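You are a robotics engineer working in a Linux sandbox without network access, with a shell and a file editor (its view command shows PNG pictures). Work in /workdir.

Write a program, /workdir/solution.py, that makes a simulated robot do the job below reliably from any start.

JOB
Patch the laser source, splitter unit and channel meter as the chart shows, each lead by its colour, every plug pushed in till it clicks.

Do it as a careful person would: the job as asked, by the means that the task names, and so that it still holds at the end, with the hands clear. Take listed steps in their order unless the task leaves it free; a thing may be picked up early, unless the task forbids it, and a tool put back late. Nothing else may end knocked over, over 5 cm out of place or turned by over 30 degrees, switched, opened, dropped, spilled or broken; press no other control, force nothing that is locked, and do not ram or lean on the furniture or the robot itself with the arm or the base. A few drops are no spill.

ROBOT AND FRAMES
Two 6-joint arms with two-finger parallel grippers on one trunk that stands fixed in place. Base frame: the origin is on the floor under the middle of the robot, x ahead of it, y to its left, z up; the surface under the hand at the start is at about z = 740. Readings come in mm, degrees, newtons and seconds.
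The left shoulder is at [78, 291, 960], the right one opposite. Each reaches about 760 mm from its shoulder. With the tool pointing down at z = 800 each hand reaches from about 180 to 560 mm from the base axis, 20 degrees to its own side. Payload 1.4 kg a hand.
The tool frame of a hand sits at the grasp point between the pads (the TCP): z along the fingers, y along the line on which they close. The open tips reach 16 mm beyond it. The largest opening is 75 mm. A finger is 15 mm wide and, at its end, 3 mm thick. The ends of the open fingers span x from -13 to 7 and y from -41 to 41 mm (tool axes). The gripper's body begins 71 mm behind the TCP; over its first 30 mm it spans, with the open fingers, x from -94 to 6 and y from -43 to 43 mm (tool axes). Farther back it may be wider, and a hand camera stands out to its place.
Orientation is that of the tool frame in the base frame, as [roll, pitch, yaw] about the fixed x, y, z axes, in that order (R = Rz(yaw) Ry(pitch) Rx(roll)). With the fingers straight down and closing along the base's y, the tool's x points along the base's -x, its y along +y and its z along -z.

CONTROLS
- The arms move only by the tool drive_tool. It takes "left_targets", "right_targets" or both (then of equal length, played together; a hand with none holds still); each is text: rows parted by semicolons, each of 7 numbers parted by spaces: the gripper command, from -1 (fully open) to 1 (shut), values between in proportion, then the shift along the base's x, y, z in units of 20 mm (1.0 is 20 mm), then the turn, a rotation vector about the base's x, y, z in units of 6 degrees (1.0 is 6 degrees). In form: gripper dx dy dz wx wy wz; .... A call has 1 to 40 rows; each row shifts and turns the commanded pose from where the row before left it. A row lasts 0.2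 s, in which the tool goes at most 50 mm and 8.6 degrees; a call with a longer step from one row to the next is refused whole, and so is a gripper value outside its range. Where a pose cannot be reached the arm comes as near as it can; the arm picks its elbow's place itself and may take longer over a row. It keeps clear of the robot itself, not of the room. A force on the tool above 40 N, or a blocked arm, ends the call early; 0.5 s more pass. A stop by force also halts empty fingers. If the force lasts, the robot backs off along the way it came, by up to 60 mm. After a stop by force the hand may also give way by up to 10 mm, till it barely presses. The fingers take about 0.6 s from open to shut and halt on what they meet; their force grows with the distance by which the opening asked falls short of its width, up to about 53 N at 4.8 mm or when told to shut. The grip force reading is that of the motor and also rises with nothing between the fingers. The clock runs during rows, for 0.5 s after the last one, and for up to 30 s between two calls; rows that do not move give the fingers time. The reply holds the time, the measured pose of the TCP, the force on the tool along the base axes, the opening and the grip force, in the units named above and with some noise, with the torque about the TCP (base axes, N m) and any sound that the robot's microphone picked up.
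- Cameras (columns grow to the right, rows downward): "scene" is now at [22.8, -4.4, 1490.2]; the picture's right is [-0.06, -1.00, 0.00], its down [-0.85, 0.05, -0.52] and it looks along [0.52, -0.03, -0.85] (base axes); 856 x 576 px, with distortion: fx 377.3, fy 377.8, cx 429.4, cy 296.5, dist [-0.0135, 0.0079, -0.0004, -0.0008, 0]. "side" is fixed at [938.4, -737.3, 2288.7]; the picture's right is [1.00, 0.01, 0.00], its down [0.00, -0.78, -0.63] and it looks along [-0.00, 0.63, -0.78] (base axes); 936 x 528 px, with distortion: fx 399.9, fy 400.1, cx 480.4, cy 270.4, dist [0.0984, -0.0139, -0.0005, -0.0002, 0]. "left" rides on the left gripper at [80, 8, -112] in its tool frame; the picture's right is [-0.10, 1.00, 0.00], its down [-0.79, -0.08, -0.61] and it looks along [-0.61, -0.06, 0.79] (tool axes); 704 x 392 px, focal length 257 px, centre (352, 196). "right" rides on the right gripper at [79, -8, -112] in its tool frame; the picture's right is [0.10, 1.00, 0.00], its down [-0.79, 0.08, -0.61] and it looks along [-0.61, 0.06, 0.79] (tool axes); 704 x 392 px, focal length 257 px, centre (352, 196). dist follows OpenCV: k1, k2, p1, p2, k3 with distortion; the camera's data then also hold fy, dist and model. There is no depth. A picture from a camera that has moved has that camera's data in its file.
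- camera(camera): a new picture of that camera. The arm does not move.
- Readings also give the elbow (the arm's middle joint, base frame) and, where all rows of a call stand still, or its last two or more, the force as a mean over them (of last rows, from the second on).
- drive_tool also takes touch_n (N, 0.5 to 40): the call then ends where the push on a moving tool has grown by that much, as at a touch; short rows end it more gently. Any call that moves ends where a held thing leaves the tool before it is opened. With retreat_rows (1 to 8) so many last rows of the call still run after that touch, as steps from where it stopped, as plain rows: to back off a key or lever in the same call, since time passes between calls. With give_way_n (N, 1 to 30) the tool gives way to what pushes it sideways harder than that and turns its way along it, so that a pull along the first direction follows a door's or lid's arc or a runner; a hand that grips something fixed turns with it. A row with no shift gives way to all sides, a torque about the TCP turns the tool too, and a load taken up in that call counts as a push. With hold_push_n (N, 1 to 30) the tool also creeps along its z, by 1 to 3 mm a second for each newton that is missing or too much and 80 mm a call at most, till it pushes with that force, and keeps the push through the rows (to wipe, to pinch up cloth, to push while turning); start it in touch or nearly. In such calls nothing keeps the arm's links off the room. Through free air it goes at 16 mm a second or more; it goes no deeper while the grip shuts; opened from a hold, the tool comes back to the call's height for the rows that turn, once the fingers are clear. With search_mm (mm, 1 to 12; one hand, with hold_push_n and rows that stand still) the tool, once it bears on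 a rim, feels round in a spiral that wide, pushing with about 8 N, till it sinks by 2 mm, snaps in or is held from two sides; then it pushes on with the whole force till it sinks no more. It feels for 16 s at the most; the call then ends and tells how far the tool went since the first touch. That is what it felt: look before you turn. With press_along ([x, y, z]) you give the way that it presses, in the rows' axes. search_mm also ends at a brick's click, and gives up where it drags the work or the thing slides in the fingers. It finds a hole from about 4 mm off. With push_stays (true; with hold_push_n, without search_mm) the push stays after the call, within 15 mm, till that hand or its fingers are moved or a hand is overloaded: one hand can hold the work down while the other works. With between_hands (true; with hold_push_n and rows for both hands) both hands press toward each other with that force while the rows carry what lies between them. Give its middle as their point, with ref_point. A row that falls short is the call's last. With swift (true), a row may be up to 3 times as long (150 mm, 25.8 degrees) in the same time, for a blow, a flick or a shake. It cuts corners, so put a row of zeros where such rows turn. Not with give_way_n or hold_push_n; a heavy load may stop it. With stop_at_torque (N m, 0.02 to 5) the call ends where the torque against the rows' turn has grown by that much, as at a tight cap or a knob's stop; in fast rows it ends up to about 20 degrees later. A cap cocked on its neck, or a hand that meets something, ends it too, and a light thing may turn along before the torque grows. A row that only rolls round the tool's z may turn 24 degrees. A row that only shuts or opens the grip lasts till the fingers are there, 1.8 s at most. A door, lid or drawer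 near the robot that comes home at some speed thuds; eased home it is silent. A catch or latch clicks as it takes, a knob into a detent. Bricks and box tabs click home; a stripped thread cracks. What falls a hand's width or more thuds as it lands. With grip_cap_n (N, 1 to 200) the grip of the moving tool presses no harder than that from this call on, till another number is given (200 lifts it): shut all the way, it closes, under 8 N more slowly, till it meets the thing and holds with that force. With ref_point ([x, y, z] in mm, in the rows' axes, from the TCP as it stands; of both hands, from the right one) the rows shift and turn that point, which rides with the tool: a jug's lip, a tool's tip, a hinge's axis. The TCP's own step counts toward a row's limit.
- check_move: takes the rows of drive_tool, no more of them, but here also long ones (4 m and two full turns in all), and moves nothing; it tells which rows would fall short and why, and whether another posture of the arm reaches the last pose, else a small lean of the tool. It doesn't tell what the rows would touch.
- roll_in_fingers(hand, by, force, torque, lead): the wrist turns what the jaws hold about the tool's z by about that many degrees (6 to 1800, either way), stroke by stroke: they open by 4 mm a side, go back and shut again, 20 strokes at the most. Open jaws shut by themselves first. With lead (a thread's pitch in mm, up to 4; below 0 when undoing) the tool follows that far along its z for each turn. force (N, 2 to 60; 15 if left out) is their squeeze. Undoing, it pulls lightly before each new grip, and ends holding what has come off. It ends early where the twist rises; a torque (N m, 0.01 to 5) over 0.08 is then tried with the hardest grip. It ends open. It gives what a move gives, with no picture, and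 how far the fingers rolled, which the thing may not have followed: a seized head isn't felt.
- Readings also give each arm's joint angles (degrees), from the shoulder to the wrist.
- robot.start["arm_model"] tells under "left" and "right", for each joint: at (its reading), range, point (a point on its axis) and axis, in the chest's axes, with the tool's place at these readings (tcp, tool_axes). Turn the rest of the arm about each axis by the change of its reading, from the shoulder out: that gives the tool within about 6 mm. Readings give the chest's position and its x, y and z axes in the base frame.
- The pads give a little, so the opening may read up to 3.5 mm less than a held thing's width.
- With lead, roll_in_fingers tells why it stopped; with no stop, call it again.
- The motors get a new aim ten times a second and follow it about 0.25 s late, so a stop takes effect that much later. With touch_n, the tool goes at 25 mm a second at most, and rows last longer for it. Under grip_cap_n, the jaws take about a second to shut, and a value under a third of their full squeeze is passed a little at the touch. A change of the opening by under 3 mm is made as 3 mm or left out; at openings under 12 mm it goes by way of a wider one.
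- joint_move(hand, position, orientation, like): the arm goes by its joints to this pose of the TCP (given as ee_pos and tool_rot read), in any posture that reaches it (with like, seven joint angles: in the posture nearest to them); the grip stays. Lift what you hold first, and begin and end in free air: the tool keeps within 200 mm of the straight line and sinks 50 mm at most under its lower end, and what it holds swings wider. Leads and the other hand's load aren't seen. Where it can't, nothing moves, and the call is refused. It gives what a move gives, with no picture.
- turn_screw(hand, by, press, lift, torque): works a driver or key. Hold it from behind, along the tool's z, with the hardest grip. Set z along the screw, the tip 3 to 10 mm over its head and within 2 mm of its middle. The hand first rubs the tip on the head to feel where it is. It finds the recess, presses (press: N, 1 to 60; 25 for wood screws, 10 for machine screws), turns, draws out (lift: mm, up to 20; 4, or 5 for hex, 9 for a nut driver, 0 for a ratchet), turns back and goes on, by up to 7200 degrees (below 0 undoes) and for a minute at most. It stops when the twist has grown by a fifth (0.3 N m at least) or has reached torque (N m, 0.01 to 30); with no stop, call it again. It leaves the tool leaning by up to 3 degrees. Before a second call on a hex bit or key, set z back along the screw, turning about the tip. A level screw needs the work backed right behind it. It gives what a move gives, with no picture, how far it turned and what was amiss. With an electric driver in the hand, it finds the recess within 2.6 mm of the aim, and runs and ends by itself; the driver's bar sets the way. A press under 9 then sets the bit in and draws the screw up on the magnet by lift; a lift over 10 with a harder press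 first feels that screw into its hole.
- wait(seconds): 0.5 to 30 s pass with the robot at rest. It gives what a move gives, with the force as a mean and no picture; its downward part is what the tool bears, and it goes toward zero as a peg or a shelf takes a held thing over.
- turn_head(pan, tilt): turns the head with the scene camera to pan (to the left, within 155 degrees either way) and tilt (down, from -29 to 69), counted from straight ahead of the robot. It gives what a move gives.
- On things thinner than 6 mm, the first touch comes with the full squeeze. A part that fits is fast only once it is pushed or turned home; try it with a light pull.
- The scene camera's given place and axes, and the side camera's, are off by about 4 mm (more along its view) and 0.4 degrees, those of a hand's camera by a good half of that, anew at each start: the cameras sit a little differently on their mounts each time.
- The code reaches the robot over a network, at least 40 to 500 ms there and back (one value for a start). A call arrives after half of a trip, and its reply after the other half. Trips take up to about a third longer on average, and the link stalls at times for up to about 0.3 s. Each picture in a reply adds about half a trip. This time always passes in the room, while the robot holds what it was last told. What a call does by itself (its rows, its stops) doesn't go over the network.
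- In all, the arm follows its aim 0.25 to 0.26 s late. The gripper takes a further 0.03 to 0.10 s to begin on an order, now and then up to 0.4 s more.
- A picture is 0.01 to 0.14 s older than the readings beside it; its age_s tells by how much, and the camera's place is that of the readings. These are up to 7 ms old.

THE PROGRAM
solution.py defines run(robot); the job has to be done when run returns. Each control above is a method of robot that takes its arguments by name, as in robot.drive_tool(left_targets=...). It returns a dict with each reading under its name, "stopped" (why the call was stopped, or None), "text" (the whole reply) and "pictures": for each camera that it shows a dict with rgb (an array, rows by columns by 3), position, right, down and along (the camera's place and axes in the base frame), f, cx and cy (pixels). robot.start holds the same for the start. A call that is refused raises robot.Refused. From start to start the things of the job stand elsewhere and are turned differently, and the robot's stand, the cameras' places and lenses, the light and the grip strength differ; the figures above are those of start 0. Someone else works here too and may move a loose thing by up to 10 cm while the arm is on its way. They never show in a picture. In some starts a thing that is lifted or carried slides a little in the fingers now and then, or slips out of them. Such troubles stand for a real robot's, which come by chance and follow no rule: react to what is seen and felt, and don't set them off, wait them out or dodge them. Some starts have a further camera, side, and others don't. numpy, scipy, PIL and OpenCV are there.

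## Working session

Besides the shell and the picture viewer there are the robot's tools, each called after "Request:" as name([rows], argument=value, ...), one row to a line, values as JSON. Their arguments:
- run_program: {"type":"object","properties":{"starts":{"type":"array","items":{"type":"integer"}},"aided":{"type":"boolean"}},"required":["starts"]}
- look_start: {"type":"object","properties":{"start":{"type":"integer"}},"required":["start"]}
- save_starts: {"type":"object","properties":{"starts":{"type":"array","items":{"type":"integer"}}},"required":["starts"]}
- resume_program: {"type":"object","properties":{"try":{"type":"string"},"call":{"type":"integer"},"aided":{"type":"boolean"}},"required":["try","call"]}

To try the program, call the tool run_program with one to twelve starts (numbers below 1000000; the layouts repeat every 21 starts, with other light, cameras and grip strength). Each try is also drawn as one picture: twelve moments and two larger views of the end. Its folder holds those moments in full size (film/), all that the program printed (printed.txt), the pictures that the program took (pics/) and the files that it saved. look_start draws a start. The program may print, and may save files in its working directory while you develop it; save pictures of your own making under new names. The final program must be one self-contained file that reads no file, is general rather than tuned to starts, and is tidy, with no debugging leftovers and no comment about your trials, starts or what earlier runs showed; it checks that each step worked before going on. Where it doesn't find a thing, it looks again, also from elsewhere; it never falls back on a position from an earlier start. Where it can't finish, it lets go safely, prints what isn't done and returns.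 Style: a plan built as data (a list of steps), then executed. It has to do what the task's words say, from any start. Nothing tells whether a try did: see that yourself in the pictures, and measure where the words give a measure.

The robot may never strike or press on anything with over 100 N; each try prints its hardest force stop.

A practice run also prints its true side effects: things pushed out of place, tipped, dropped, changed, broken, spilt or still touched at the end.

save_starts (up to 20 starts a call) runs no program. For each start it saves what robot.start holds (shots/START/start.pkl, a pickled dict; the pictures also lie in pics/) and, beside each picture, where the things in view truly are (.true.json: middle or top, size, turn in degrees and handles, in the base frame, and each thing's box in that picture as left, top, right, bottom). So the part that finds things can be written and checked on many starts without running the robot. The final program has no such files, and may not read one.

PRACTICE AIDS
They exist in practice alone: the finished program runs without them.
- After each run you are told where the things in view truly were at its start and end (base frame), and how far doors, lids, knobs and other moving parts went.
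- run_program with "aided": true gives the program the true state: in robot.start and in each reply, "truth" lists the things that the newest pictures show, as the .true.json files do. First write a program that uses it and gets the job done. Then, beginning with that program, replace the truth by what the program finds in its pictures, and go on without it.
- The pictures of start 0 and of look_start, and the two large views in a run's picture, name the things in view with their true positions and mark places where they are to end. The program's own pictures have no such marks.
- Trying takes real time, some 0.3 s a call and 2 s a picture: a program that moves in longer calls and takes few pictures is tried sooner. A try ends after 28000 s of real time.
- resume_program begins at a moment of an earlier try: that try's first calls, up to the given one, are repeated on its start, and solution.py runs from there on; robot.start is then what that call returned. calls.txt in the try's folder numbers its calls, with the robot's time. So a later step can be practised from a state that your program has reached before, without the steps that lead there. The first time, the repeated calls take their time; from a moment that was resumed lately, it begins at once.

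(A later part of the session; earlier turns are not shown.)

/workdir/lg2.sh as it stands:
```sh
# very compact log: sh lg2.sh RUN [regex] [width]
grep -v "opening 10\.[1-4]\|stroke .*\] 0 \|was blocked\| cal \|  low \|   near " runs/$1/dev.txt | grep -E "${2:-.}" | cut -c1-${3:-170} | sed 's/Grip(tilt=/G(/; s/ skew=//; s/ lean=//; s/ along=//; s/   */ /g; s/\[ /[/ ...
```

```bash
cd /workdir && cat src/c_hand.py; cat devrun.py
```

```text
# ---------------------------------------------------------------- a hand

FINGERTIP = np.array([4.6, 39.4, 15.0])
OPEN = 75.0
SHUT = 0.0
STIFFNESS = np.radians([80.0, 80.0, 80.0, 10.0, 10.0, 10.0])  # N m for a degree of each joint
UNITS = ([[(FRONT_X, -285, -50), (212, 200, TOP_Z)]]
         + [[(0, y - 9, PORT_Z - 8), (20, y + 9, PORT_Z + 8)] for y in PORTS.values()])
# The front edge of the plate that carries the arms (x, lowest z, highest z; base frame), and the hand as balls.
PLATE = (155.0, 795.0, 860.0)
HAND_BALLS = np.array([(0, 0, -10, 35), (86, 0, -120, 30), (40, 0, -124, 20), (0, 0, -124, 20), (-90, 35, -70, 20),
                       (-90, -35, -70, 20), (-45, 0, -100, 42), (-45, 0, -170, 45), (-45, 0, -240, 50)], float)


def corners(xs, ys, zs):
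    return np.array([(x, y, z) for x in xs for y in ys for z in zs], float)


def finger_parts(gape):
    """The two fingers and the rack that carries them, as convex parts in the tool frame."""
    finger = np.vstack([corners((-11, 6), (gape / 2, gape / 2 + 3), (16,)),
                        corners((-42, 6), (gape / 2, gape / 2 + 27), (-55,))])
    return [finger, finger * [1, -1, 1], corners((-100, 6), (-45, 45), (-55, -82))]


@lru_cache(maxsize=None)
def hand_points(gape):
    """Points all over the hand, its wrist and its camera, in the tool frame."""
    parts = finger_parts(gape) + [corners((-74, -16), (-29, 29), (-82, -200)),
                                  corners((-85, -5), (-40, 40), (-200, -260)),
                                  corners((-16, 72), (-12, 12), (-119, -128)),
                                  corners((72, 100), (-30, 30), (-105, -135))]
    shares = np.array(list(product(np.linspace(0, 1, 13), repeat=3)))
    shares = shares[((shares == 0) | (shares == 1)).any(1)]
    weights = np.array([np.prod(np.where(corner, shares, 1 - shares), axis=1) for corner in product((0, 1), repeat=3)])
    return np.vstack([weights.T @ part for part in parts])


def up_the_pads(tool):
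    """The steepest way along the pads' faces, scaled to gain a millimetre of height."""
    way = EZ - tool[2, 1] * tool[:3, 1]
    return way / way[2]


def fingertip_pixel(view, light, point):
    """Where the dark tip of a finger ends in a picture with a pale ground."""
    column, row = np.round(view.pixel(point)).astype(int)
    window = light[row - 14:row + 20, column - 16:column + 17]
    dark, pale = np.percentile(window[-6:], 20), np.median(window[:4])
    cover = np.clip((0.85 * pale + 0.15 * dark - window) / max(0.7 * (pale - dark), 1.0), 0, 1)
    count, parts = cv2.connectedComponents((cover > 0.5).astype(np.uint8))
    if count < 2 or pale < dark + 30 or not parts[-3:].any():
        return None
    finger = parts == 1 + np.argmax(np.bincount(parts[-3:].ravel())[1:])
    cover *= cv2.dilate(finger.astype(np.uint8), np.ones((3, 3)))
    rows = np.arange(len(cover))
    end = np.interp(10, np.cumsum(cover.sum(1)), rows + 0.5)
    widths = (np.clip(end - rows + 1.5, 0, 1)[:, None] * cover).sum(0)
    return np.array([column - 16 + widths @ np.arange(len(widths)) / widths.sum(), row - 14 + end])


class Link:
    """The robot, with its newest readings, the clicks heard so far, and the hands whose aim a stop has moved."""

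    def __init__(self, robot):
        self.robot = robot
        self.readings = dict(robot.start)
        self.clicks = 0
        self.adrift = set()

    def call(self, control, **arguments):
        try:
            reply = getattr(self.robot, control)(**arguments)
        except self.robot.Refused as refusal:
            raise Trouble(f"{control} was refused ({refusal})") from refusal
        self.readings.update(reply)
        self.clicks += any(line.startswith("heard") and ("snap" in line or "click" in line)
                           for line in reply.get("text", "").splitlines())
        return reply


class Hand:
    """One arm with its gripper and camera. Poses are true ones, in the panel frame."""

    def __init__(self, link, name, panel):
        self.link, self.name, self.panel = link, name, panel
        self.side = 1 if name == "left" else -1
        self.chain = Chain(link.robot.start, name)
        self.mount = np.linalg.inv(self.read_pose()) @ picture_pose(link.robot.start["pictures"][name])
        self.calibration = Calibration(self.chain, self.mount, PANEL_GUESS)
        self.aim = self.joints()
        self.trim = np.eye(4)
        self.gape = OPEN
        self.white = None

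    def read(self, what):
        return self.link.readings[f"{self.name}_{what}"]

    def read_pose(self):
        return pose(self.read("ee_pos"), turn("xyz", self.read("tool_rot")))

    def joints(self):
        return self.chain.inverse(self.read_pose(), np.array(self.read("joint angles"))[Chain.JOINTS], (0, 0))[0]

    def tool(self):
        """The tool's pose by the readings, trimmed by the last picture taken near here."""
        return self.trim @ self.calibration.tool(self.joints())

    def look(self, loaded=False):
        """A new picture, placed by the panel's marks where it shows enough of them."""
        picture = self.link.call("camera", camera=self.name)["pictures"][self.name]
        joints = self.joints()
        camera, covariance = self.calibration.expect(joints)
        view = View(picture, camera, joints)
        sightings = self.panel.locate(view, covariance * (16 if loaded else 1)) if self.calibration.views else None
        view.placed = sightings is not None
        if view.placed and not loaded:
            self.calibration.learn(view, sightings)
            self.trim = view.camera @ np.linalg.inv(self.calibration.camera(joints)[0])
        elif not view.placed:
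            view.camera = self.trim @ camera
        view.tool = view.camera @ np.linalg.inv(self.calibration.seat())
        if self.white is not None:
            view.tints = tints(view.rgb, self.white)
        parts = [place(view.tool, part) for part in finger_parts(self.read("opening"))]
        view.hidden = cv2.dilate(draw_parts(view, parts, view.grey.shape), np.ones((9, 9))) > 0
        return view

    def solve(self, tool):
        """The joints' readings for a true pose, or None if it is out of reach."""
        way = tool[:3, 3] - self.calibration.shoulder_place()
        swing = -self.side * np.degrees(np.arctan2(way[1], way[0]))
        roll = wrapped(swing + self.side * np.degrees(np.arctan2(-tool[0, 1], tool[1, 1])))
        guess = np.clip([swing, 30, 100, 45, 90, roll], self.chain.low, self.chain.high)
        joints, miss = self.calibration.joints_for(tool, guess)
        x, _, z = place(self.chain.forward(joints), HAND_BALLS[:, :3]).T
        clear = np.hypot(np.maximum(x - PLATE[0], 0), z - np.clip(z, *PLATE[1:])) > HAND_BALLS[:, 3]
        return joints if miss < 1 and clear.all() else None

    def drive(self, route, speed=30.0, rest=0):
        """Command these joints one after another, at so many mm a row, then stand still for some rows."""
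        track = [self.aim]
        for joints in route:
            tools = self.chain.forward(np.linspace(track[-1], joints, 7))
            shift, swing = np.linalg.norm(gap(tools[:-1], tools[1:]).reshape(6, 2, 3), axis=2).max(0)
            count = int(max(6 * shift / speed, 6 * swing / 7.0, np.abs(joints - track[-1]).max() / 8.0)) + 1
            track += list(np.linspace(track[-1], joints, count + 1)[1:])
        track += track[-1:] * rest
        tools = self.chain.forward(np.array(track))
        steps = gap(tools[:-1], tools[1:]) / [20, 20, 20, 6, 6, 6]
        for first in range(0, len(steps), 40):
            rows = ";".join(" ".join(f"{value:.4f}" for value in (1 - 2 * self.gape / OPEN, *step))
                            for step in steps[first:first + 40])
            reply = self.link.call("drive_tool", **{f"{self.name}_targets": rows})
            self.aim = track[min(first + 40, len(steps))]
            short = [key for key in reply if "out of reach" in key]
            LOG('   drive', [reply[key] for key in short]) if short else None
            if reply["stopped"] or short:
                self.aim = self.joints()
                self.link.adrift = set(HANDS)
                raise Trouble(f"the {self.name} arm stopped: {reply['stopped'] or short[0]}")

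    def renew_aim(self):
        """After a stop the aim is known only roughly; in free air, set it to where the arm stands."""
        if self.name in self.link.adrift:
            joints = self.joints()
            with suppress(Trouble):
                self.link.call("joint_move", hand=self.name, position=self.read("ee_pos"),
                               orientation=self.read("tool_rot"), like=self.read("joint angles"))
                LOG('   renew', self.name, (self.aim - joints).round(1), (self.joints() - joints).round(1))
                self.aim = joints
                self.link.adrift.remove(self.name)

    def straight(self, start, end, speed):
        """Joints from start to end that keep the TCP on a straight line."""
        first, last = self.chain.forward(np.array([start, end]))[:, :3, 3]
        count = int(np.linalg.norm(last - first) / (0.9 * speed)) + 1
        route = np.linspace(start, end, count + 1)[1:]
        spots = np.linspace(first, last, count + 1)[1:]
        return [self.chain.inverse(pose(spot, self.chain.forward(joints)[:3, :3]), joints)[0]
                for joints, spot in zip(route, spots)]

    def route(self, tools, speed):
        """Joints that lead along straight lines through these poses."""
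        self.renew_aim()
        route = [self.aim]
        for tool in tools:
            joints = self.solve(tool)
            if joints is None:
                raise Trouble(f"the {self.name} hand cannot reach a pose on its way")
            route += self.straight(route[-1], joints, speed)
        self.trim = np.eye(4)
        return route[1:]

    def go(self, *tools, speed=35.0):
        self.drive(self.route(tools, speed), speed)

    def route_up(self, height, speed):
        """Joints that lead up to this height, or near to it. A leaning hand first slides out along its pads."""
        here, tool = self.tool(), self.chain.forward(self.aim)
        slide = np.clip(min(height, 60) - here[2, 3], 0, 45) * up_the_pads(here)
        route = [self.aim]
        for shift in (slide, slide * [1, 1, 0] + (height - here[2, 3]) * EZ) if here[2, 3] < height - 5 else ():
            route += self.straight(route[-1], self.chain.inverse(pose(shift) @ tool, route[-1])[0], speed)
        return route[1:]

    def rise(self, height, speed=25.0):
        try:
            self.drive(self.route_up(height, speed), speed)
        except Trouble:
            if self.tool()[2, 3] < min(height - 15, TOP_Z + 15) or self.gape == SHUT and self.read("opening") < 2:
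                raise

    def joint_step(self, step):
        """The change of the joints that shifts and turns the tool by this small step."""
        return np.linalg.solve(self.calibration.jacobian(self.joints()), step)

    def nudge(self, step, speed=3.0):
        self.drive([self.aim + self.joint_step(step)], speed)

    def settle(self, tool, tolerance=1.0):
        """Work off what the joints' friction leaves between the tool and this pose."""
        for _ in range(4):
            step = gap(self.tool(), tool)
            if np.abs(step).max() < tolerance:
                break
            self.nudge(0.7 * step, speed=6.0)

    def lag(self):
        """Where the tool stands from the place that it was told."""
        return gap(*self.chain.forward(np.array([self.aim, self.joints()])))[:3]

    def touch_down(self, distance):
        """Sink till something under the hand bears it lightly, which should be after this distance."""
        free = self.lag()[2]
        for step in (distance + 3, 3, 3, 3, 3):
            self.nudge([0, 0, -step, 0, 0, 0], speed=4.0)
            if self.lag()[2] > free + 3:
                return
        raise Trouble(f"the {self.name} hand does not feel the bench")

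    def bent(self, joints, force, point):
        """These joints, overdriven by as much as they give when the hand presses with this force at this point."""
        load = np.concatenate([np.degrees(force), np.cross(point - self.calibration.tool(joints)[:3, 3], force)])
        return joints + self.calibration.jacobian(joints).T @ load / 1000 / STIFFNESS

    def set_gape(self, gape):
        self.gape = gape
        self.drive([], rest=4)

    def release(self):
        if self.gape == SHUT:
            self.set_gape(self.read("opening") + 11)

    def back_off(self):
        """Let go, and draw back along the fingers."""
        self.release()
        self.nudge([*(-45 * self.tool()[:3, 2]), 0, 0, 0], speed=10.0)

    def park(self):
        """Up, then back to the arm's own side."""
        self.rise(150)
        self.renew_aim()
        home = pose((230, self.side * 390, 990), tool_axes(0, 0))
        joints = self.chain.inverse(home, [-25, 0, 100, 80, 90, -25])[0]
        if np.abs(joints - self.aim).max() > 2:
            self.trim = np.eye(4)
            self.drive(self.straight(self.aim, joints, 40.0), 40.0)

    def pose_to_see(self, camera, target, row=90):
        """The tool's pose that puts the camera here and the target on this row of its picture."""
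        way = np.subtract(target, camera)
        seat = self.calibration.seat()
        ray = seat[:3, :3] @ [0, (row - 196) / 257, 1]
        tilt = np.degrees(np.arctan2(np.hypot(*way[:2]), -way[2]) - np.arctan2(-ray[0], ray[2]))
        axes = tool_axes(np.degrees(np.arctan2(way[1], way[0])), tilt)
        return pose(camera - axes @ seat[:3, 3], axes)
"""practice wrapper: logs, saved states, resume (resume.txt: state file [python statements])"""
import sys,os,zlib,pickle,shutil; sys.path.insert(0,'/workdir')
import core,devlog
from core import *
core.LOG=LOG=devlog.LOG; core.TRUTH=TRUTH=devlog.TRUTH; core.SAVE=devlog.SAVE
devlog.hook(vars(core))
def save(job):
    link=job.link; keep=(link.robot,link.readings,job.bench.points,job.panel.label_patches)
    link.robot=None; link.readings={k:v for k,v in keep[1].items() if k!='pictures'}; job.bench.points=None; job.panel.label_patches={}
    open(f"st_{devlog.N['calls']}.pkl",'wb').write(zlib.compress(pickle.dumps((job,dict(devlog.N)))))
    link.robot,link.readings,job.bench.points,job.panel.label_patches=keep
def load(name,robot=None):
    job,N=pickle.loads(zlib.decompress(open(name,'rb').read())); job.bench.points=Bench(None).points
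    job.link.robot=robot
    if robot: job.link.readings.update(robot.start); devlog.N.update(N,pics=0)
    devlog.G['job']=job
    return job
for _n in ('hover','press','put_down','plug_in'):
    def _w(f):
        def g(self,*a,**k):
            if self.link.robot and not (f.__name__=='press' and a[0] in self.home): save(self)
            return f(self,*a,**k)
        return g
    setattr(Job,_n,_w(getattr(Job,_n)))
def run(robot,state=None,code='job.work()'):
    shutil.copy('/workdir/core.py','core_used.py')
    try:
        if state is None: return core.run(robot)
        job=load('/workdir/runs/'+state,robot); exec(code,dict(globals(),job=job))
    finally: devlog.SAVE(devlog.G['job'])
_load=load
def load(name,robot=None):
    job=_load(name,robot)
    for k,v in dict(bad_places={p:[] for p in PORTS},on_side=set()).items():
        if not hasattr(job,k): setattr(job,k,v)
    return job
_load2=load
def load(name,robot=None):
    job=_load2(name,robot)
    if not hasattr(job.link,'adrift'): job.link.adrift=set()
    job.bad_places={p:[x if isinstance(x,tuple) else (x,35) for x in v] for p,v in job.bad_places.items()}
    return job
_load3=load
def load(name,robot=None):
    job=_load3(name,robot)
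    if not hasattr(job,'brushings'): job.brushings=Counter()
    return job
_load4=load
def load(name,robot=None):
    job=_load4(name,robot); job.upset=False
    return job
```

```bash
cd /workdir && cat t_pitch.py; cat devlog.py; cat lg4.sh; ls runs | tail -30; nproc; free -g
```

```text
import re,glob,sys,numpy as np
np.set_printoptions(precision=2,suppress=True,linewidth=200)
rows=[]
for f in sorted(sum([glob.glob(f'runs/{p}*/dev.txt') for p in sys.argv[1:]],[])):
    hs=[];over=False;cur=None;st=[]
    for l in open(f):
        b=l[l.index(']')+1:].strip()
        if b.startswith('fetch'): over=False;hs=[];st=[]
        if b.startswith('taken'): over=True
        m=re.search(r'T\((-?\d+) (-?\d+) (\d+) y(-?\d+) t(\d+)',b)
        if b.startswith('hold') and m:
            v=[float(x) for x in re.findall(r'-?\d+\.?\d*(?:e-?\d+)?',b.split('T(')[0])]; hs.append(v[:4]+[int(m[4]),int(m[5])])
        if b.startswith('stroke'): st.append(int(b.split()[1]))
        if b.startswith('pressed') and hs:
            ok='True' in b; h=hs[-1]
            rows.append((f[5:-8],b.split()[1],int(over),int(abs(h[4])>90),len(hs),h[0],hs[0][3],h[3],h[5]-90,st[-2] if ok and len(st)>1 else 99)); hs=[]
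A=np.array([r[2:] for r in rows],float)
print(len(A))
for r in rows:
    if abs(r[8])>=3 or r[9]>27 or r[2]: print(*r)
for over in (0,1):
  for fl in (0,1):
    B=A[(A[:,0]==over)&(A[:,1]==fl)]
    if len(B)>2: print('over',over,'flip',fl,len(B),'meas',B[:,5].mean(),B[:,5].std(),'true',B[:,6].mean(),B[:,6].std(),'fit',np.polyfit(B[:,5],B[:,6],1),np.corrcoef(B[:,5],B[:,6])[0,1])
for t in range(0,9):
    B=A[np.abs(A[:,6])==t]
    if len(B): print(t,len(B),np.median(B[:,7]),(B[:,7]>27).mean())
import pickle,numpy as np,time,types
np.set_printoptions(precision=2,suppress=True,linewidth=200)
_f=None; N=dict(calls=0,pics=0,t=0)
def LOG(*a):
    global _f
    _f=_f or open('dev.txt','w')
    print(f"[{N['calls']:4d} p{N['pics']:3d} {N['t']:5.0f}]",*[round(float(x),2) if isinstance(x,(float,np.floating)) else x for x in a],file=_f,flush=True)
V=[]
def hook(g):
    Link,Hand=g['Link'],g['Hand']; call=Link.call; look=Hand.look
    def c(self,control,**a):
        if N['calls']>1600: raise RuntimeError('practice cap')
        N['calls']+=1; r=call(self,control,**a); N['t']=self.readings.get('time',0); N['pics']+=control=='camera'
        for l in r.get('text','').splitlines():
            if l.startswith('heard') and 'snap' not in l: LOG('   !',l)
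        return r
    def l(self,loaded=False):
        v=look(self,loaded); t=self.link.readings.get('truth')
        V.append(dict(n=N['pics'],hand=self.name,camera=v.camera.copy(),tool=v.tool.copy(),placed=v.placed,white=self.white,opening=self.read('opening'),filled=dict(self.panel.filled),truth=t,joints=v.joints))
        return v
    drive=Hand.drive; D=[]
    def d(self,route,speed=30.0,rest=0):
        try: return drive(self,route,speed,rest)
        finally:
            if not D: D.append(open('drv.txt','w'))
            q=self.joints(); T=self.chain.forward(np.array([self.aim,q]))
            print(N['calls'],self.name[0],speed,'q',q.round(1),'aim-q',(self.aim-q).round(2),'at',self.tool()[:3,3].round(1),'lag',(T[0,:3,3]-T[1,:3,3]).round(1),'F',self.read('ft_force'),file=D[0],flush=True)
    Link.call=c; Hand.look=l; Hand.drive=d
    if 'Job' in g:
        init=g['Job'].__init__
        def i(self,r): init(self,r); G['job']=self
        g['Job'].__init__=i
def SAVE(job):
    pickle.dump(V,open('views.pkl','wb')); LOG('home',len(job.home),'missing',[p for p in job.chart if p not in job.home],'cpu',time.process_time())
G={}
def TRUTH(colour,p):
    j=G.get('job')
    if j is None: return ''
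    t=j.link.readings.get('truth',[]); t=t.get('things',[]) if isinstance(t,dict) else t
    c=(p@[-26.5,0,0,1])[:3]+j.panel_guess
    t=[x for x in t if x['name']==colour+' test plug']
    if not t: return ''
    x=min(t,key=lambda x:np.linalg.norm(x['centre']-c))
    return 'T(%d %d %d y%d t%d z%d-%d)'%(*x['centre'],(x['yaw']+270)%360-180,x['tilt'],*x['foot_top_z'])
sh lg2.sh $1 "fetch|TROUBLE|move to|opening|offer|taken|plan .|tow|pressed|regrip|stuck|!|drive|find_near" 150 | sed -E 's/(-?[0-9]+)\.[0-9]{1,2}([] ])/\1\2/g; s/ t9[01] z740-75[01]?\)?//; s/pressed (.*) True .*/OK \1/; s/^\[([0-9]+) p ?([0-9]+) +[0-9]+\]/\1 p\2/' | uniq -f 2
045_start2
045_start20
045_start3
045_start7
046_start7
047_start7
048_start11
048_start14
048_start4
048_start6
048_start7
048_start9
049_start14
050_start14
051_start1
051_start14
051_start15
051_start16
051_start17
051_start18
051_start19
051_start9
052_start24
052_start25
052_start28
052_start30
052_start33
052_start39
053_start9
054_start9
2
               total        used        free      shared  buff/cache   available
Mem:               3           0           3           0           0           3
Swap:              0           0           0
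```

```bash
cd /workdir && cat src/a_geometry.py src/bb_plug.py
```

```text
"""Patch the laser source, splitter unit and channel meter as the chart shows.

All work is done in the panel frame: its origin lies on the bench under the mouth of
splitter port 2, x points into the units, y to the left and z up (mm). The arms' readings
are off by millimetres and degrees, so each arm first learns its own errors from pictures
of the ports, and goes on learning from every later picture of them.
"""
import copy
from collections import Counter, namedtuple
from contextlib import suppress
from functools import lru_cache
from itertools import product

import cv2
import numpy as np
from scipy.spatial.transform import Rotation

HANDS = ("left", "right")

# The units: the ports along their row, and where the faces lie.
PORTS = {"OUT": 160.0, "IN": 76.0, "1": 38.0, "2": 0.0, "3": -38.0, "4": -76.0,
         "A": -146.0, "B": -184.0, "C": -222.0, "D": -260.0}
PORT_Z = 41.5
MOUTH = (10.8, 9.4)
FRONT_X = 14.2
TOP_Z = 77.5
LABEL_Z = 62.0
EX, EY, EZ = np.eye(3)
PANEL_GUESS = np.array([500.0, 0.0, 740.0])
# Straight edges: a point, the way along, the way across, and whether it gets brighter across.
EDGES = ([((FRONT_X, y, 73.45), EY, EZ, 1) for y in (57, 19, -19, -57, -165, -203, -241)]
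         + [((FRONT_X, y, 6.9), EY, EZ, 1) for y in (76, 57, 19, -19, -57, -76)]
         + [((210.0, y, TOP_Z), EY, EX, 1) for y in (-140, -170, -200)])


class Trouble(Exception):
    """A step did not work; the message says what was seen or felt."""


class Hopeless(Trouble):
    """Trying the step again at once would change nothing."""


class Snagged(Trouble):
    """A lead has come taut."""


# ---------------------------------------------------------------- poses

def turn(axis, degrees):
    return Rotation.from_euler(axis, degrees, degrees=True).as_matrix()


def pose(position=(0, 0, 0), rotation=np.eye(3)):
    matrix = np.eye(4)
    matrix[:3, :3], matrix[:3, 3] = rotation, position
    return matrix


def poses(steps):
    """Poses from rows of a shift (mm) and a rotation vector (degrees)."""
    steps = np.asarray(steps, float)
    flat = steps.reshape(-1, 6)
    out = np.tile(np.eye(4), (len(flat), 1, 1))
    out[:, :3, :3] = Rotation.from_rotvec(flat[:, 3:], degrees=True).as_matrix()
    out[:, :3, 3] = flat[:, :3]
    return out.reshape(steps.shape[:-1] + (4, 4))


def gap(start, end):
    """The shift and the rotation vector from one pose to another, in the outer axes."""
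    rotation = end[..., :3, :3] @ np.swapaxes(start[..., :3, :3], -1, -2)
    vector = Rotation.from_matrix(rotation.reshape(-1, 3, 3)).as_rotvec(degrees=True)
    shift = end[..., :3, 3] - start[..., :3, 3]
    return np.concatenate([shift, vector.reshape(shift.shape)], -1)


def moved(start, step):
    """The pose after a shift and a turn about its own origin, in the outer axes."""
    out = poses(step)
    out[..., :3, 3] += start[:3, 3]
    out[..., :3, :3] = out[..., :3, :3] @ start[:3, :3]
    return out


def place(frame, points):
    return np.asarray(points, float) @ frame[:3, :3].T + frame[:3, 3]


def tool_axes(yaw, tilt):
    """Fingers down, then leant by tilt toward the heading yaw, with the camera behind them."""
    return turn("z", yaw) @ turn("y", -tilt) @ np.diag([-1.0, 1.0, -1.0])


def wrapped(degrees):
    return (degrees + 180.0) % 360.0 - 180.0


class Chain:
    """The joints of one arm as its readings have them."""
    JOINTS = [0, 1, 3, 4, 5, 6]
    MARGINS = np.array([[6, 6, 40, 6, 6, 6], [6] * 6])  # the readings are poor with a nearly straight elbow

    def __init__(self, start, hand):
        model = start["arm_model"][hand]
        chest = pose(start["chest position"], np.transpose(start["chest axes"]))
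        self.at = np.array(model["at"])[self.JOINTS]
        self.low, self.high = np.array(model["range"])[self.JOINTS].T
        self.points = place(chest, np.array(model["point"])[self.JOINTS])
        axes = np.array(model["axis"])[self.JOINTS] @ chest[:3, :3].T
        self.axes = axes / np.linalg.norm(axes, axis=1, keepdims=True)
        self.cross = np.array([np.cross(np.eye(3), axis) for axis in self.axes])
        rotation = Rotation.from_matrix(np.transpose(model["tool_axes"])).as_matrix()
        self.tool = chest @ pose(model["tcp"], rotation)

    def forward(self, joints):
        angle = np.radians(joints - self.at)[..., None, None]
        rotation = np.eye(3) + np.sin(angle) * self.cross + (1 - np.cos(angle)) * (self.cross @ self.cross)
        links = np.zeros(rotation.shape[:-2] + (4, 4))
        links[..., :3, :3], links[..., 3, 3] = rotation, 1.0
        links[..., :3, 3] = self.points - (rotation @ self.points[..., None])[..., 0]
        out = self.tool
        for joint in range(5, -1, -1):
            out = links[..., joint, :, :] @ out
        return out

    def jacobian(self, joints):
        """How the tool shifts and turns for a degree of each joint (6 x 6)."""
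        tools = self.forward(joints + np.vstack([np.zeros(6), 0.01 * np.eye(6)]))
        return gap(tools[0], tools[1:]).T / 0.01

    def inverse(self, target, guess, margins=MARGINS):
        """The joints, clear of their stops, that bring the tool nearest to the target, and by how much it misses."""
        joints, weight = np.array(guess, float), np.array([1, 1, 1, 3, 3, 3.0])
        low, high = self.low + margins[0], self.high - margins[1]
        for _ in range(25):
            miss = gap(self.forward(joints), target) * weight
            slope = self.jacobian(joints) * weight[:, None]
            pull = slope.T @ miss
            slope[:, ((joints <= low) & (pull < 0)) | ((joints >= high) & (pull > 0))] = 0
            step = np.linalg.solve(slope.T @ slope + 0.02 * np.eye(6), slope.T @ miss)
            if np.abs(step).max() < 0.001:
                break
            joints = np.clip(joints + step / max(1.0, np.abs(step).max() / 25), low, high)
        return joints, np.abs(miss).max()


# ---------------------------------------------------------------- pictures

class View:
    """A hand camera's picture with the camera's pose in the panel frame."""

    def __init__(self, picture, camera, joints=None):
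        self.rgb = np.asarray(picture["rgb"], np.float32)
        self.grey = cv2.cvtColor(self.rgb, cv2.COLOR_RGB2GRAY)
        self.focal = picture["f"]
        self.centre = np.array([picture["cx"], picture["cy"]]) - 0.5
        self.camera, self.joints = camera, joints
        self.tool = self.tints = self.hidden = None
        self.placed = False

    def without_pixels(self):
        bare = copy.copy(self)
        bare.rgb = bare.grey = bare.tints = bare.hidden = None
        return bare

    def project(self, points, camera=None):
        camera = self.camera if camera is None else camera
        local = (np.asarray(points, float) - camera[..., None, :3, 3]) @ camera[..., :3, :3]
        return local[..., :2] / np.maximum(local[..., 2:], 1.0) * self.focal + self.centre

    def pixel(self, point):
        return self.project([point])[0]

    def rays(self, pixels):
        flat = (np.asarray(pixels, float) - self.centre) / self.focal
        return np.concatenate([flat, np.ones_like(flat[..., :1])], -1) @ self.camera[:3, :3].T

    def at_height(self, pixels, height):
        rays = self.rays(pixels)
        return self.camera[:3, 3] + rays * (height - self.camera[2, 3]) / np.minimum(rays[..., 2:], -1e-3)

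    def holds(self, pixels, margin=2):
        size = np.array(self.grey.shape[::-1])
        return np.all((pixels >= margin) & (pixels <= size - 1 - margin), axis=-1)

    def shows(self, pixels):
        """Which of these pixels lie in the picture and are not hidden by the hand itself."""
        held = self.holds(pixels)
        columns, rows = np.moveaxis(np.round(pixels).astype(int) * held[..., None], -1, 0)
        return held & ~self.hidden[rows, columns]

    def sample(self, image, pixels):
        pixels = pixels.astype(np.float32)
        return cv2.remap(image, pixels[..., 0], pixels[..., 1], cv2.INTER_CUBIC)

    def flatten(self, image, middle, right, down, size, step):
        """A flat piece of the world as seen straight on, and the pixels that it came from."""
        columns, rows = ((np.arange(n) - (n - 1) / 2) * step for n in size)
        points = np.asarray(middle, float) + columns[None, :, None] * right + rows[:, None, None] * down
        pixels = self.project(points)
        return self.sample(image, pixels), pixels


def picture_pose(picture):
    axes = np.transpose([picture[name] for name in ("right", "down", "along")])
    return pose(picture["position"], Rotation.from_matrix(axes).as_matrix())


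def vertex(before, peak, after):
    """Where the top of a parabola through three neighbouring values lies."""
    return 0.5 * (before - after) / min(before - 2 * peak + after, -1e-9)


def port_point(name):
    return np.array([0.0, PORTS[name], PORT_Z])


# ---------------------------------------------------------------- a plug in a picture

HUES = {"red": 2.0, "orange": 21.0, "yellow": 56.0, "green": 143.0, "blue": -138.0}


def block(front, back, width, height, chamfer):
    """The corners of a bar with cut edges."""
    ring = [(y * (width / 2 - cut), z * (height / 2 - chamfer + cut))
            for y in (-1, 1) for z in (-1, 1) for cut in (0, chamfer)]
    ends = [(y * (width / 2 - chamfer), z * (height / 2 - chamfer)) for y in (-1, 1) for z in (-1, 1)]
    return np.array([(x, *spot) for x in (front - chamfer, back + chamfer) for spot in ring]
                    + [(x, *spot) for x in (front, back) for spot in ends])


def cone(front, back, front_radius, back_radius):
    angles = np.arange(16) * np.pi / 8
    return np.array([(x, radius * np.cos(angle), radius * np.sin(angle))
                     for x, radius in ((front, front_radius), (back, back_radius)) for angle in angles])


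# The plug's frame: the origin in the middle of the nose's end, x forward, z up as it lies.
PLUG_PARTS = [block(0, -9.2, 8.5, 7.1, 0.3), block(-9.2, -30.8, 11, 9.8, 0.8), cone(-30.8, -55, 3.75, 1.95)]
PARTS_ON_SIDE = [part[:, [0, 2, 1]] for part in PLUG_PARTS]
PLUG_MIDDLE = np.array([-18.0, 0.0, 0.0])
BOOT_END = np.array([-55.0, 0.0, 0.0])
LYING_Z = 4.9
LYING_SPREADS = (6, 6, 0.6, 1, 2, 12)
WORK_AREA = [(-320, -560, 0), (130, 370, 10)]


def heading(frame):
    return np.degrees(np.arctan2(frame[1, 0], frame[0, 0]))


def apart(plug, other):
    return np.linalg.norm(place(plug, PLUG_MIDDLE) - place(other, PLUG_MIDDLE))


def tints(rgb, white):
    """For each lead colour, how strongly each pixel shows it."""
    red, green, blue = np.moveaxis(rgb * (white.mean() / white), -1, 0)
    chroma = np.dstack([red - (green + blue) / 2, 0.866 * (green - blue)]).astype(np.float32)
    smooth = cv2.GaussianBlur(chroma, (0, 0), 0.8)
    hue = np.degrees(np.arctan2(smooth[..., 1], smooth[..., 0]))
    offs = np.array([np.abs(wrapped(hue - own)) for own in HUES.values()])
    return {colour: np.maximum(chroma @ np.float32([np.cos(np.radians(own)), np.sin(np.radians(own))]), 0)
            * (off <= np.minimum(offs.min(0), 22)) for (colour, own), off in zip(HUES.items(), offs)}


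def coloured(view, colour):
    """The pixels that are more than half covered by something of this colour."""
    tint = view.tints[colour]
    return (tint > 8 + 0.15 * view.grey) & (tint > 0.4 * cv2.dilate(tint, np.ones((3, 3))))


def outline(view, plug, parts, front):
    """Points of the plug, behind this front, that make its outline in this view, and the outward way at each."""
    corners = [view.project(place(plug, part)).astype(np.float32) for part in parts]
    hulls = [cv2.convexHull(pixels, returnPoints=False)[:, 0] for pixels in corners]
    points, normals = [], []
    for index, (part, pixels, hull) in enumerate(zip(parts, corners, hulls)):
        others = [corners[other][hulls[other]] for other in range(len(hulls)) if other != index]
        for first, second in zip(hull, np.roll(hull, -1)):
            way = pixels[second] - pixels[first]
            count = min(int(np.linalg.norm(way) / 1.5), 12)
            for share in (np.arange(count) + 0.5) / max(count, 1):
                normal = np.array([way[1], -way[0]]) / np.linalg.norm(way)
                beyond = tuple(map(float, pixels[first] + share * way + normal))
                point = part[first] + share * (part[second] - part[first])
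                if -54 < point[0] < front and all(cv2.pointPolygonTest(other, beyond, True) < -1 for other in others):
                    points.append(point)
                    normals.append(normal)
    return np.reshape(points, (-1, 3)), np.reshape(normals, (-1, 2))


def outline_sightings(view, colour, plug, radius, parts, front):
    """Sightings of the plug's outline within so many pixels of where it should be, and how many were sought."""
    points, normals = outline(view, plug, parts, front)
    starts = view.project(place(plug, points))
    offsets = np.arange(-radius - 1.5, radius + 1.6, 0.5)
    pixels = starts[:, None] + offsets[:, None] * normals[:, None]
    shown = view.holds(pixels).all(1)
    found = []
    if shown.any():
        profiles = view.sample(view.tints[colour], pixels[shown])
        for point, normal, start, profile in zip(points[shown], normals[shown], starts[shown], profiles):
            inside, outside = profile[:-6], profile[6:]
            level = (inside + outside) / 2
            crossings = np.nonzero((inside > 10) & (outside < 0.35 * inside)
                                   & (profile[3:-3] >= level) & (profile[4:-2] < level))[0]
            if len(crossings):
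                at = crossings[np.argmin(np.abs(offsets[crossings + 3]))]
                offset = offsets[at + 3] + 0.5 * (profile[at + 3] - level[at]) / (profile[at + 3] - profile[at + 4])
                found.append([*point, *normal, normal @ start + offset, 0.5 if point[0] > -31.5 else 1.0])
    return np.reshape(found, (-1, 7)), len(points)


def fit_plug(view, colour, expected, spreads, radii, parts=PLUG_PARTS, front=1.0):
    """The plug's pose near the expected one, and the share of its outline that shows there.

    The spreads are those of shifts along, and turns about, the plug's own axes.
    """
    axes = np.kron(np.eye(2), expected[:3, :3])
    covariance = axes @ np.diag(np.square(spreads)) @ axes.T
    plug, share = expected, 0.0
    for radius in radii:
        sightings, sought = outline_sightings(view, colour, plug, radius, parts, front)
        if len(sightings) < 6:
            return plug, 0.0

        def misses_at(plugs):
            return sighting_misses(view, sightings, np.linalg.inv(plugs) @ view.camera)

        plug = fit_pose(misses_at, plug, expected, covariance, (2.0 * radius, radius, 1.5))
        share = np.sum(np.abs(misses_at(plug)) < 1.7) / sought
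    return plug, share


def fit_lying(view, colour, expected, spreads, radii):
    """The same for a plug on the bench, with the share counted out of what other leads leave open.

    The plug may lie on its narrow side and so seem farther off than it is.
    """
    plug, share = fit_plug(view, colour, expected, spreads, radii)
    other, other_share = fit_plug(view, colour, expected, spreads, radii, PARTS_ON_SIDE)
    if plug[2, 3] < expected[2, 3] - 0.6 and other_share > share - 0.03 and other[2, 3] < LYING_Z + 1.5:
        plug, share = other, other_share
    silhouette = draw_parts(view, [place(plug, part) for part in PLUG_PARTS], view.grey.shape) > 0
    covered = sum(coloured(view, lead)[silhouette].sum() for lead in HUES if lead != colour)
    return plug, share / max(1 - covered / max(silhouette.sum(), 1), 0.5)


def draw_parts(view, parts, shape, corner=(0, 0)):
    """The silhouette of some convex parts, in a picture whose top left pixel is the view's corner."""
    image = np.zeros(shape, np.uint8)
    for part in parts:
        hull = cv2.convexHull(np.round((view.project(part) - corner) * 8).astype(np.int32))
        cv2.fillConvexPoly(image, hull, 1, shift=3)
    return image


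def match_plugs(view, mask, guesses, radius):
    """Each guess with how well its silhouette suits the mask, and the shift in pixels at which it does."""
    pixels = np.concatenate([view.project(place(guess, np.vstack(PLUG_PARTS))) for guess in guesses])
    corner = np.floor(pixels.min(0)) - 3
    size = np.minimum(np.ceil(pixels.max(0) - corner) + 4, 400).astype(int)
    columns, rows = (np.arange(-radius, count + radius) + low for count, low in zip(size, corner))
    grid = np.float32(np.meshgrid(columns, rows))
    window = cv2.remap(mask.astype(np.float32), grid[0], grid[1], cv2.INTER_NEAREST)
    matches = []
    for guess in guesses:
        template = draw_parts(view, [place(guess, part) for part in PLUG_PARTS], size[::-1], corner)
        scores = cv2.matchTemplate(window, template.astype(np.float32), cv2.TM_CCOEFF_NORMED)
        _, score, _, spot = cv2.minMaxLoc(scores)
        matches.append((score, guess, np.array(spot) - radius))
    return sorted(matches, key=lambda match: -match[0])


def lying_plugs(view, colour, boxes):
    """The poses of the plugs of this colour that lie on the bench in this view, the clearest first."""
    mask = coloured(view, colour)
    radii = cv2.distanceTransform(mask.astype(np.uint8), cv2.DIST_L2, 5)
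    rows, columns = np.nonzero((radii > 2.2) & (radii == cv2.dilate(radii, np.ones((9, 9)))))
    order = np.argsort(-radii[rows, columns])
    tried, found = [], []
    for row, column in zip(rows[order], columns[order]):
        middle = view.at_height([column, row], LYING_Z)
        way = middle - view.camera[:3, 3]
        scale = way @ view.camera[:3, 2] / view.focal
        if (not 3.4 < radii[row, column] * scale < 11 or np.linalg.norm(way) > min(520, -4.5 * way[2])
                or not inside(middle, WORK_AREA)
                or any(np.linalg.norm(middle - other) < 16 for other in tried)
                or inside(middle - np.outer(np.arange(0, 1, 0.01), way), boxes).any()):
            continue
        tried.append(middle)
        guesses = [pose(middle, turn("z", yaw)) @ pose(-PLUG_MIDDLE) for yaw in range(0, 360, 12)]
        fits = []
        for _, guess, shift in match_plugs(view, mask, guesses, int(12 / scale))[:3]:
            start = moved(guess, [*(view.at_height(shift + [column, row], LYING_Z) - middle), 0, 0, 0])
            fits.append(fit_plug(view, colour, start, LYING_SPREADS, (3, 2, 2)))
        plug, share = max(fits, key=lambda fit: fit[1])
        if share > 0.62:
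            found.append((plug, share))
            tried += [place(plug, [x, 0, 0]) for x in (-8, -22, -36)]
    return [plug for plug, _ in sorted(found, key=lambda fit: -fit[1])]


def inside(points, boxes, margin=0.0):
    """Which points lie in one of the boxes, each given by its lowest and its highest corner."""
    boxes = np.reshape(boxes, (-1, 2, 3))
    points = np.asarray(points)[..., None, :]
    return ((points > boxes[:, 0] - margin) & (points < boxes[:, 1] + margin)).all(-1).any(-1)
```

```bash
cd /workdir && python3 t_pitch.py 044 045 048 051 052 054 | tail -90
```

```text
306
044_start10 D 1 1 2 0.68 -1.14 -3.37 1 12
044_start13 OUT 0 0 4 0.82 0.07 -3.33 0 99
044_start13 D 1 1 2 0.65 -0.21 -2.51 0 12
044_start13 A 1 1 2 0.68 1.93 -1.68 0 32
044_start13 B 1 1 4 0.59 -2.74 -2.76 1 17
044_start8 D 1 1 2 0.72 -1.29 -2.96 1 22
045_start11 D 1 1 2 0.67 1.32 0.08 0 22
045_start3 1 0 0 2 0.74 -1.3 -3.06 1 99
045_start3 A 1 0 3 0.66 3.19 0.6 -1 12
045_start3 B 1 1 3 0.64 2.49 1.47 0 22
045_start7 2 0 0 5 0.76 6.5 4.46 -4 32
045_start7 1 0 0 2 0.82 1.65 0.63 -3 99
045_start7 B 0 0 2 0.83 1.14 -0.48 0 99
045_start7 1 0 0 3 0.77 1.79 -2.77 0 99
045_start7 3 1 1 2 0.72 2.22 -0.37 1 12
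045_start7 OUT 1 1 2 0.71 -4.12 -2.0 1 22
048_start11 A 0 0 2 0.81 8.38 -1.96 3 99
048_start14 B 1 1 4 0.68 -2.2 -0.41 1 22
048_start4 D 1 1 3 0.63 0.95 0.11 1 22
048_start6 B 1 0 3 0.68 -3.71 2.41 -7 99
048_start7 OUT 0 1 2 0.78 2.12 0.41 0 32
048_start7 C 1 1 2 0.65 1.88 -3.58 1 22
048_start7 D 1 1 2 0.71 0.37 -0.19 0 27
048_start7 A 0 0 3 0.87 6.67 3.63 -4 99
051_start1 C 1 1 3 0.68 0.54 -6.92 0 22
051_start14 D 1 1 3 0.64 -0.73 -1.35 1 22
051_start14 OUT 0 0 3 0.71 6.73 3.6 -4 99
051_start15 B 1 1 2 0.63 0.14 -6.26 0 22
051_start15 OUT 1 0 3 0.64 0.34 -0.4 0 22
051_start16 OUT 1 0 2 0.56 -0.97 -5.9 1 27
051_start18 3 0 0 2 0.83 4.73 3.09 -3 17
051_start18 C 0 1 3 0.68 4.58 -5.65 7 99
051_start19 B 1 0 3 0.62 -2.84 -4.51 1 22
051_start9 2 1 1 3 0.74 0.76 -0.81 0 17
052_start25 D 1 1 2 0.63 0.42 -2.46 0 22
052_start25 B 0 0 2 0.82 4.51 3.21 -3 32
052_start30 2 1 1 2 0.54 -1.27 -2.73 1 22
052_start33 D 0 0 2 0.8 6.38 3.51 -4 99
054_start9 2 1 1 2 0.53 0.37 -8.98 0 99
over 0 flip 0 275 meas -0.38814545454545457 1.4956802698946277 true 0.06181818181818182 0.7861276577088966 fit [-0.2  -0.01] -0.37224009925434676
over 0 flip 1 6 meas -2.376666666666667 3.256847487303567 true 1.5 2.565800719723442 fit [-0.38  0.59] -0.4870505799842049
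over 1 flip 0 5 meas -1.56 3.1403885109966887 true -1.2 2.9933259094191533 fit [-0.76 -2.38] -0.7923230369400924
over 1 flip 1 20 meas -2.3840000000000003 2.512208988121808 true 0.5 0.5 fit [0.04 0.58] 0.17594077646002315
0 229 22.0 0.026200873362445413
1 60 17.0 0.016666666666666666
2 7 17.0 0.0
3 4 65.5 0.75
4 4 99.0 1.0
7 2 99.0 1.0
```

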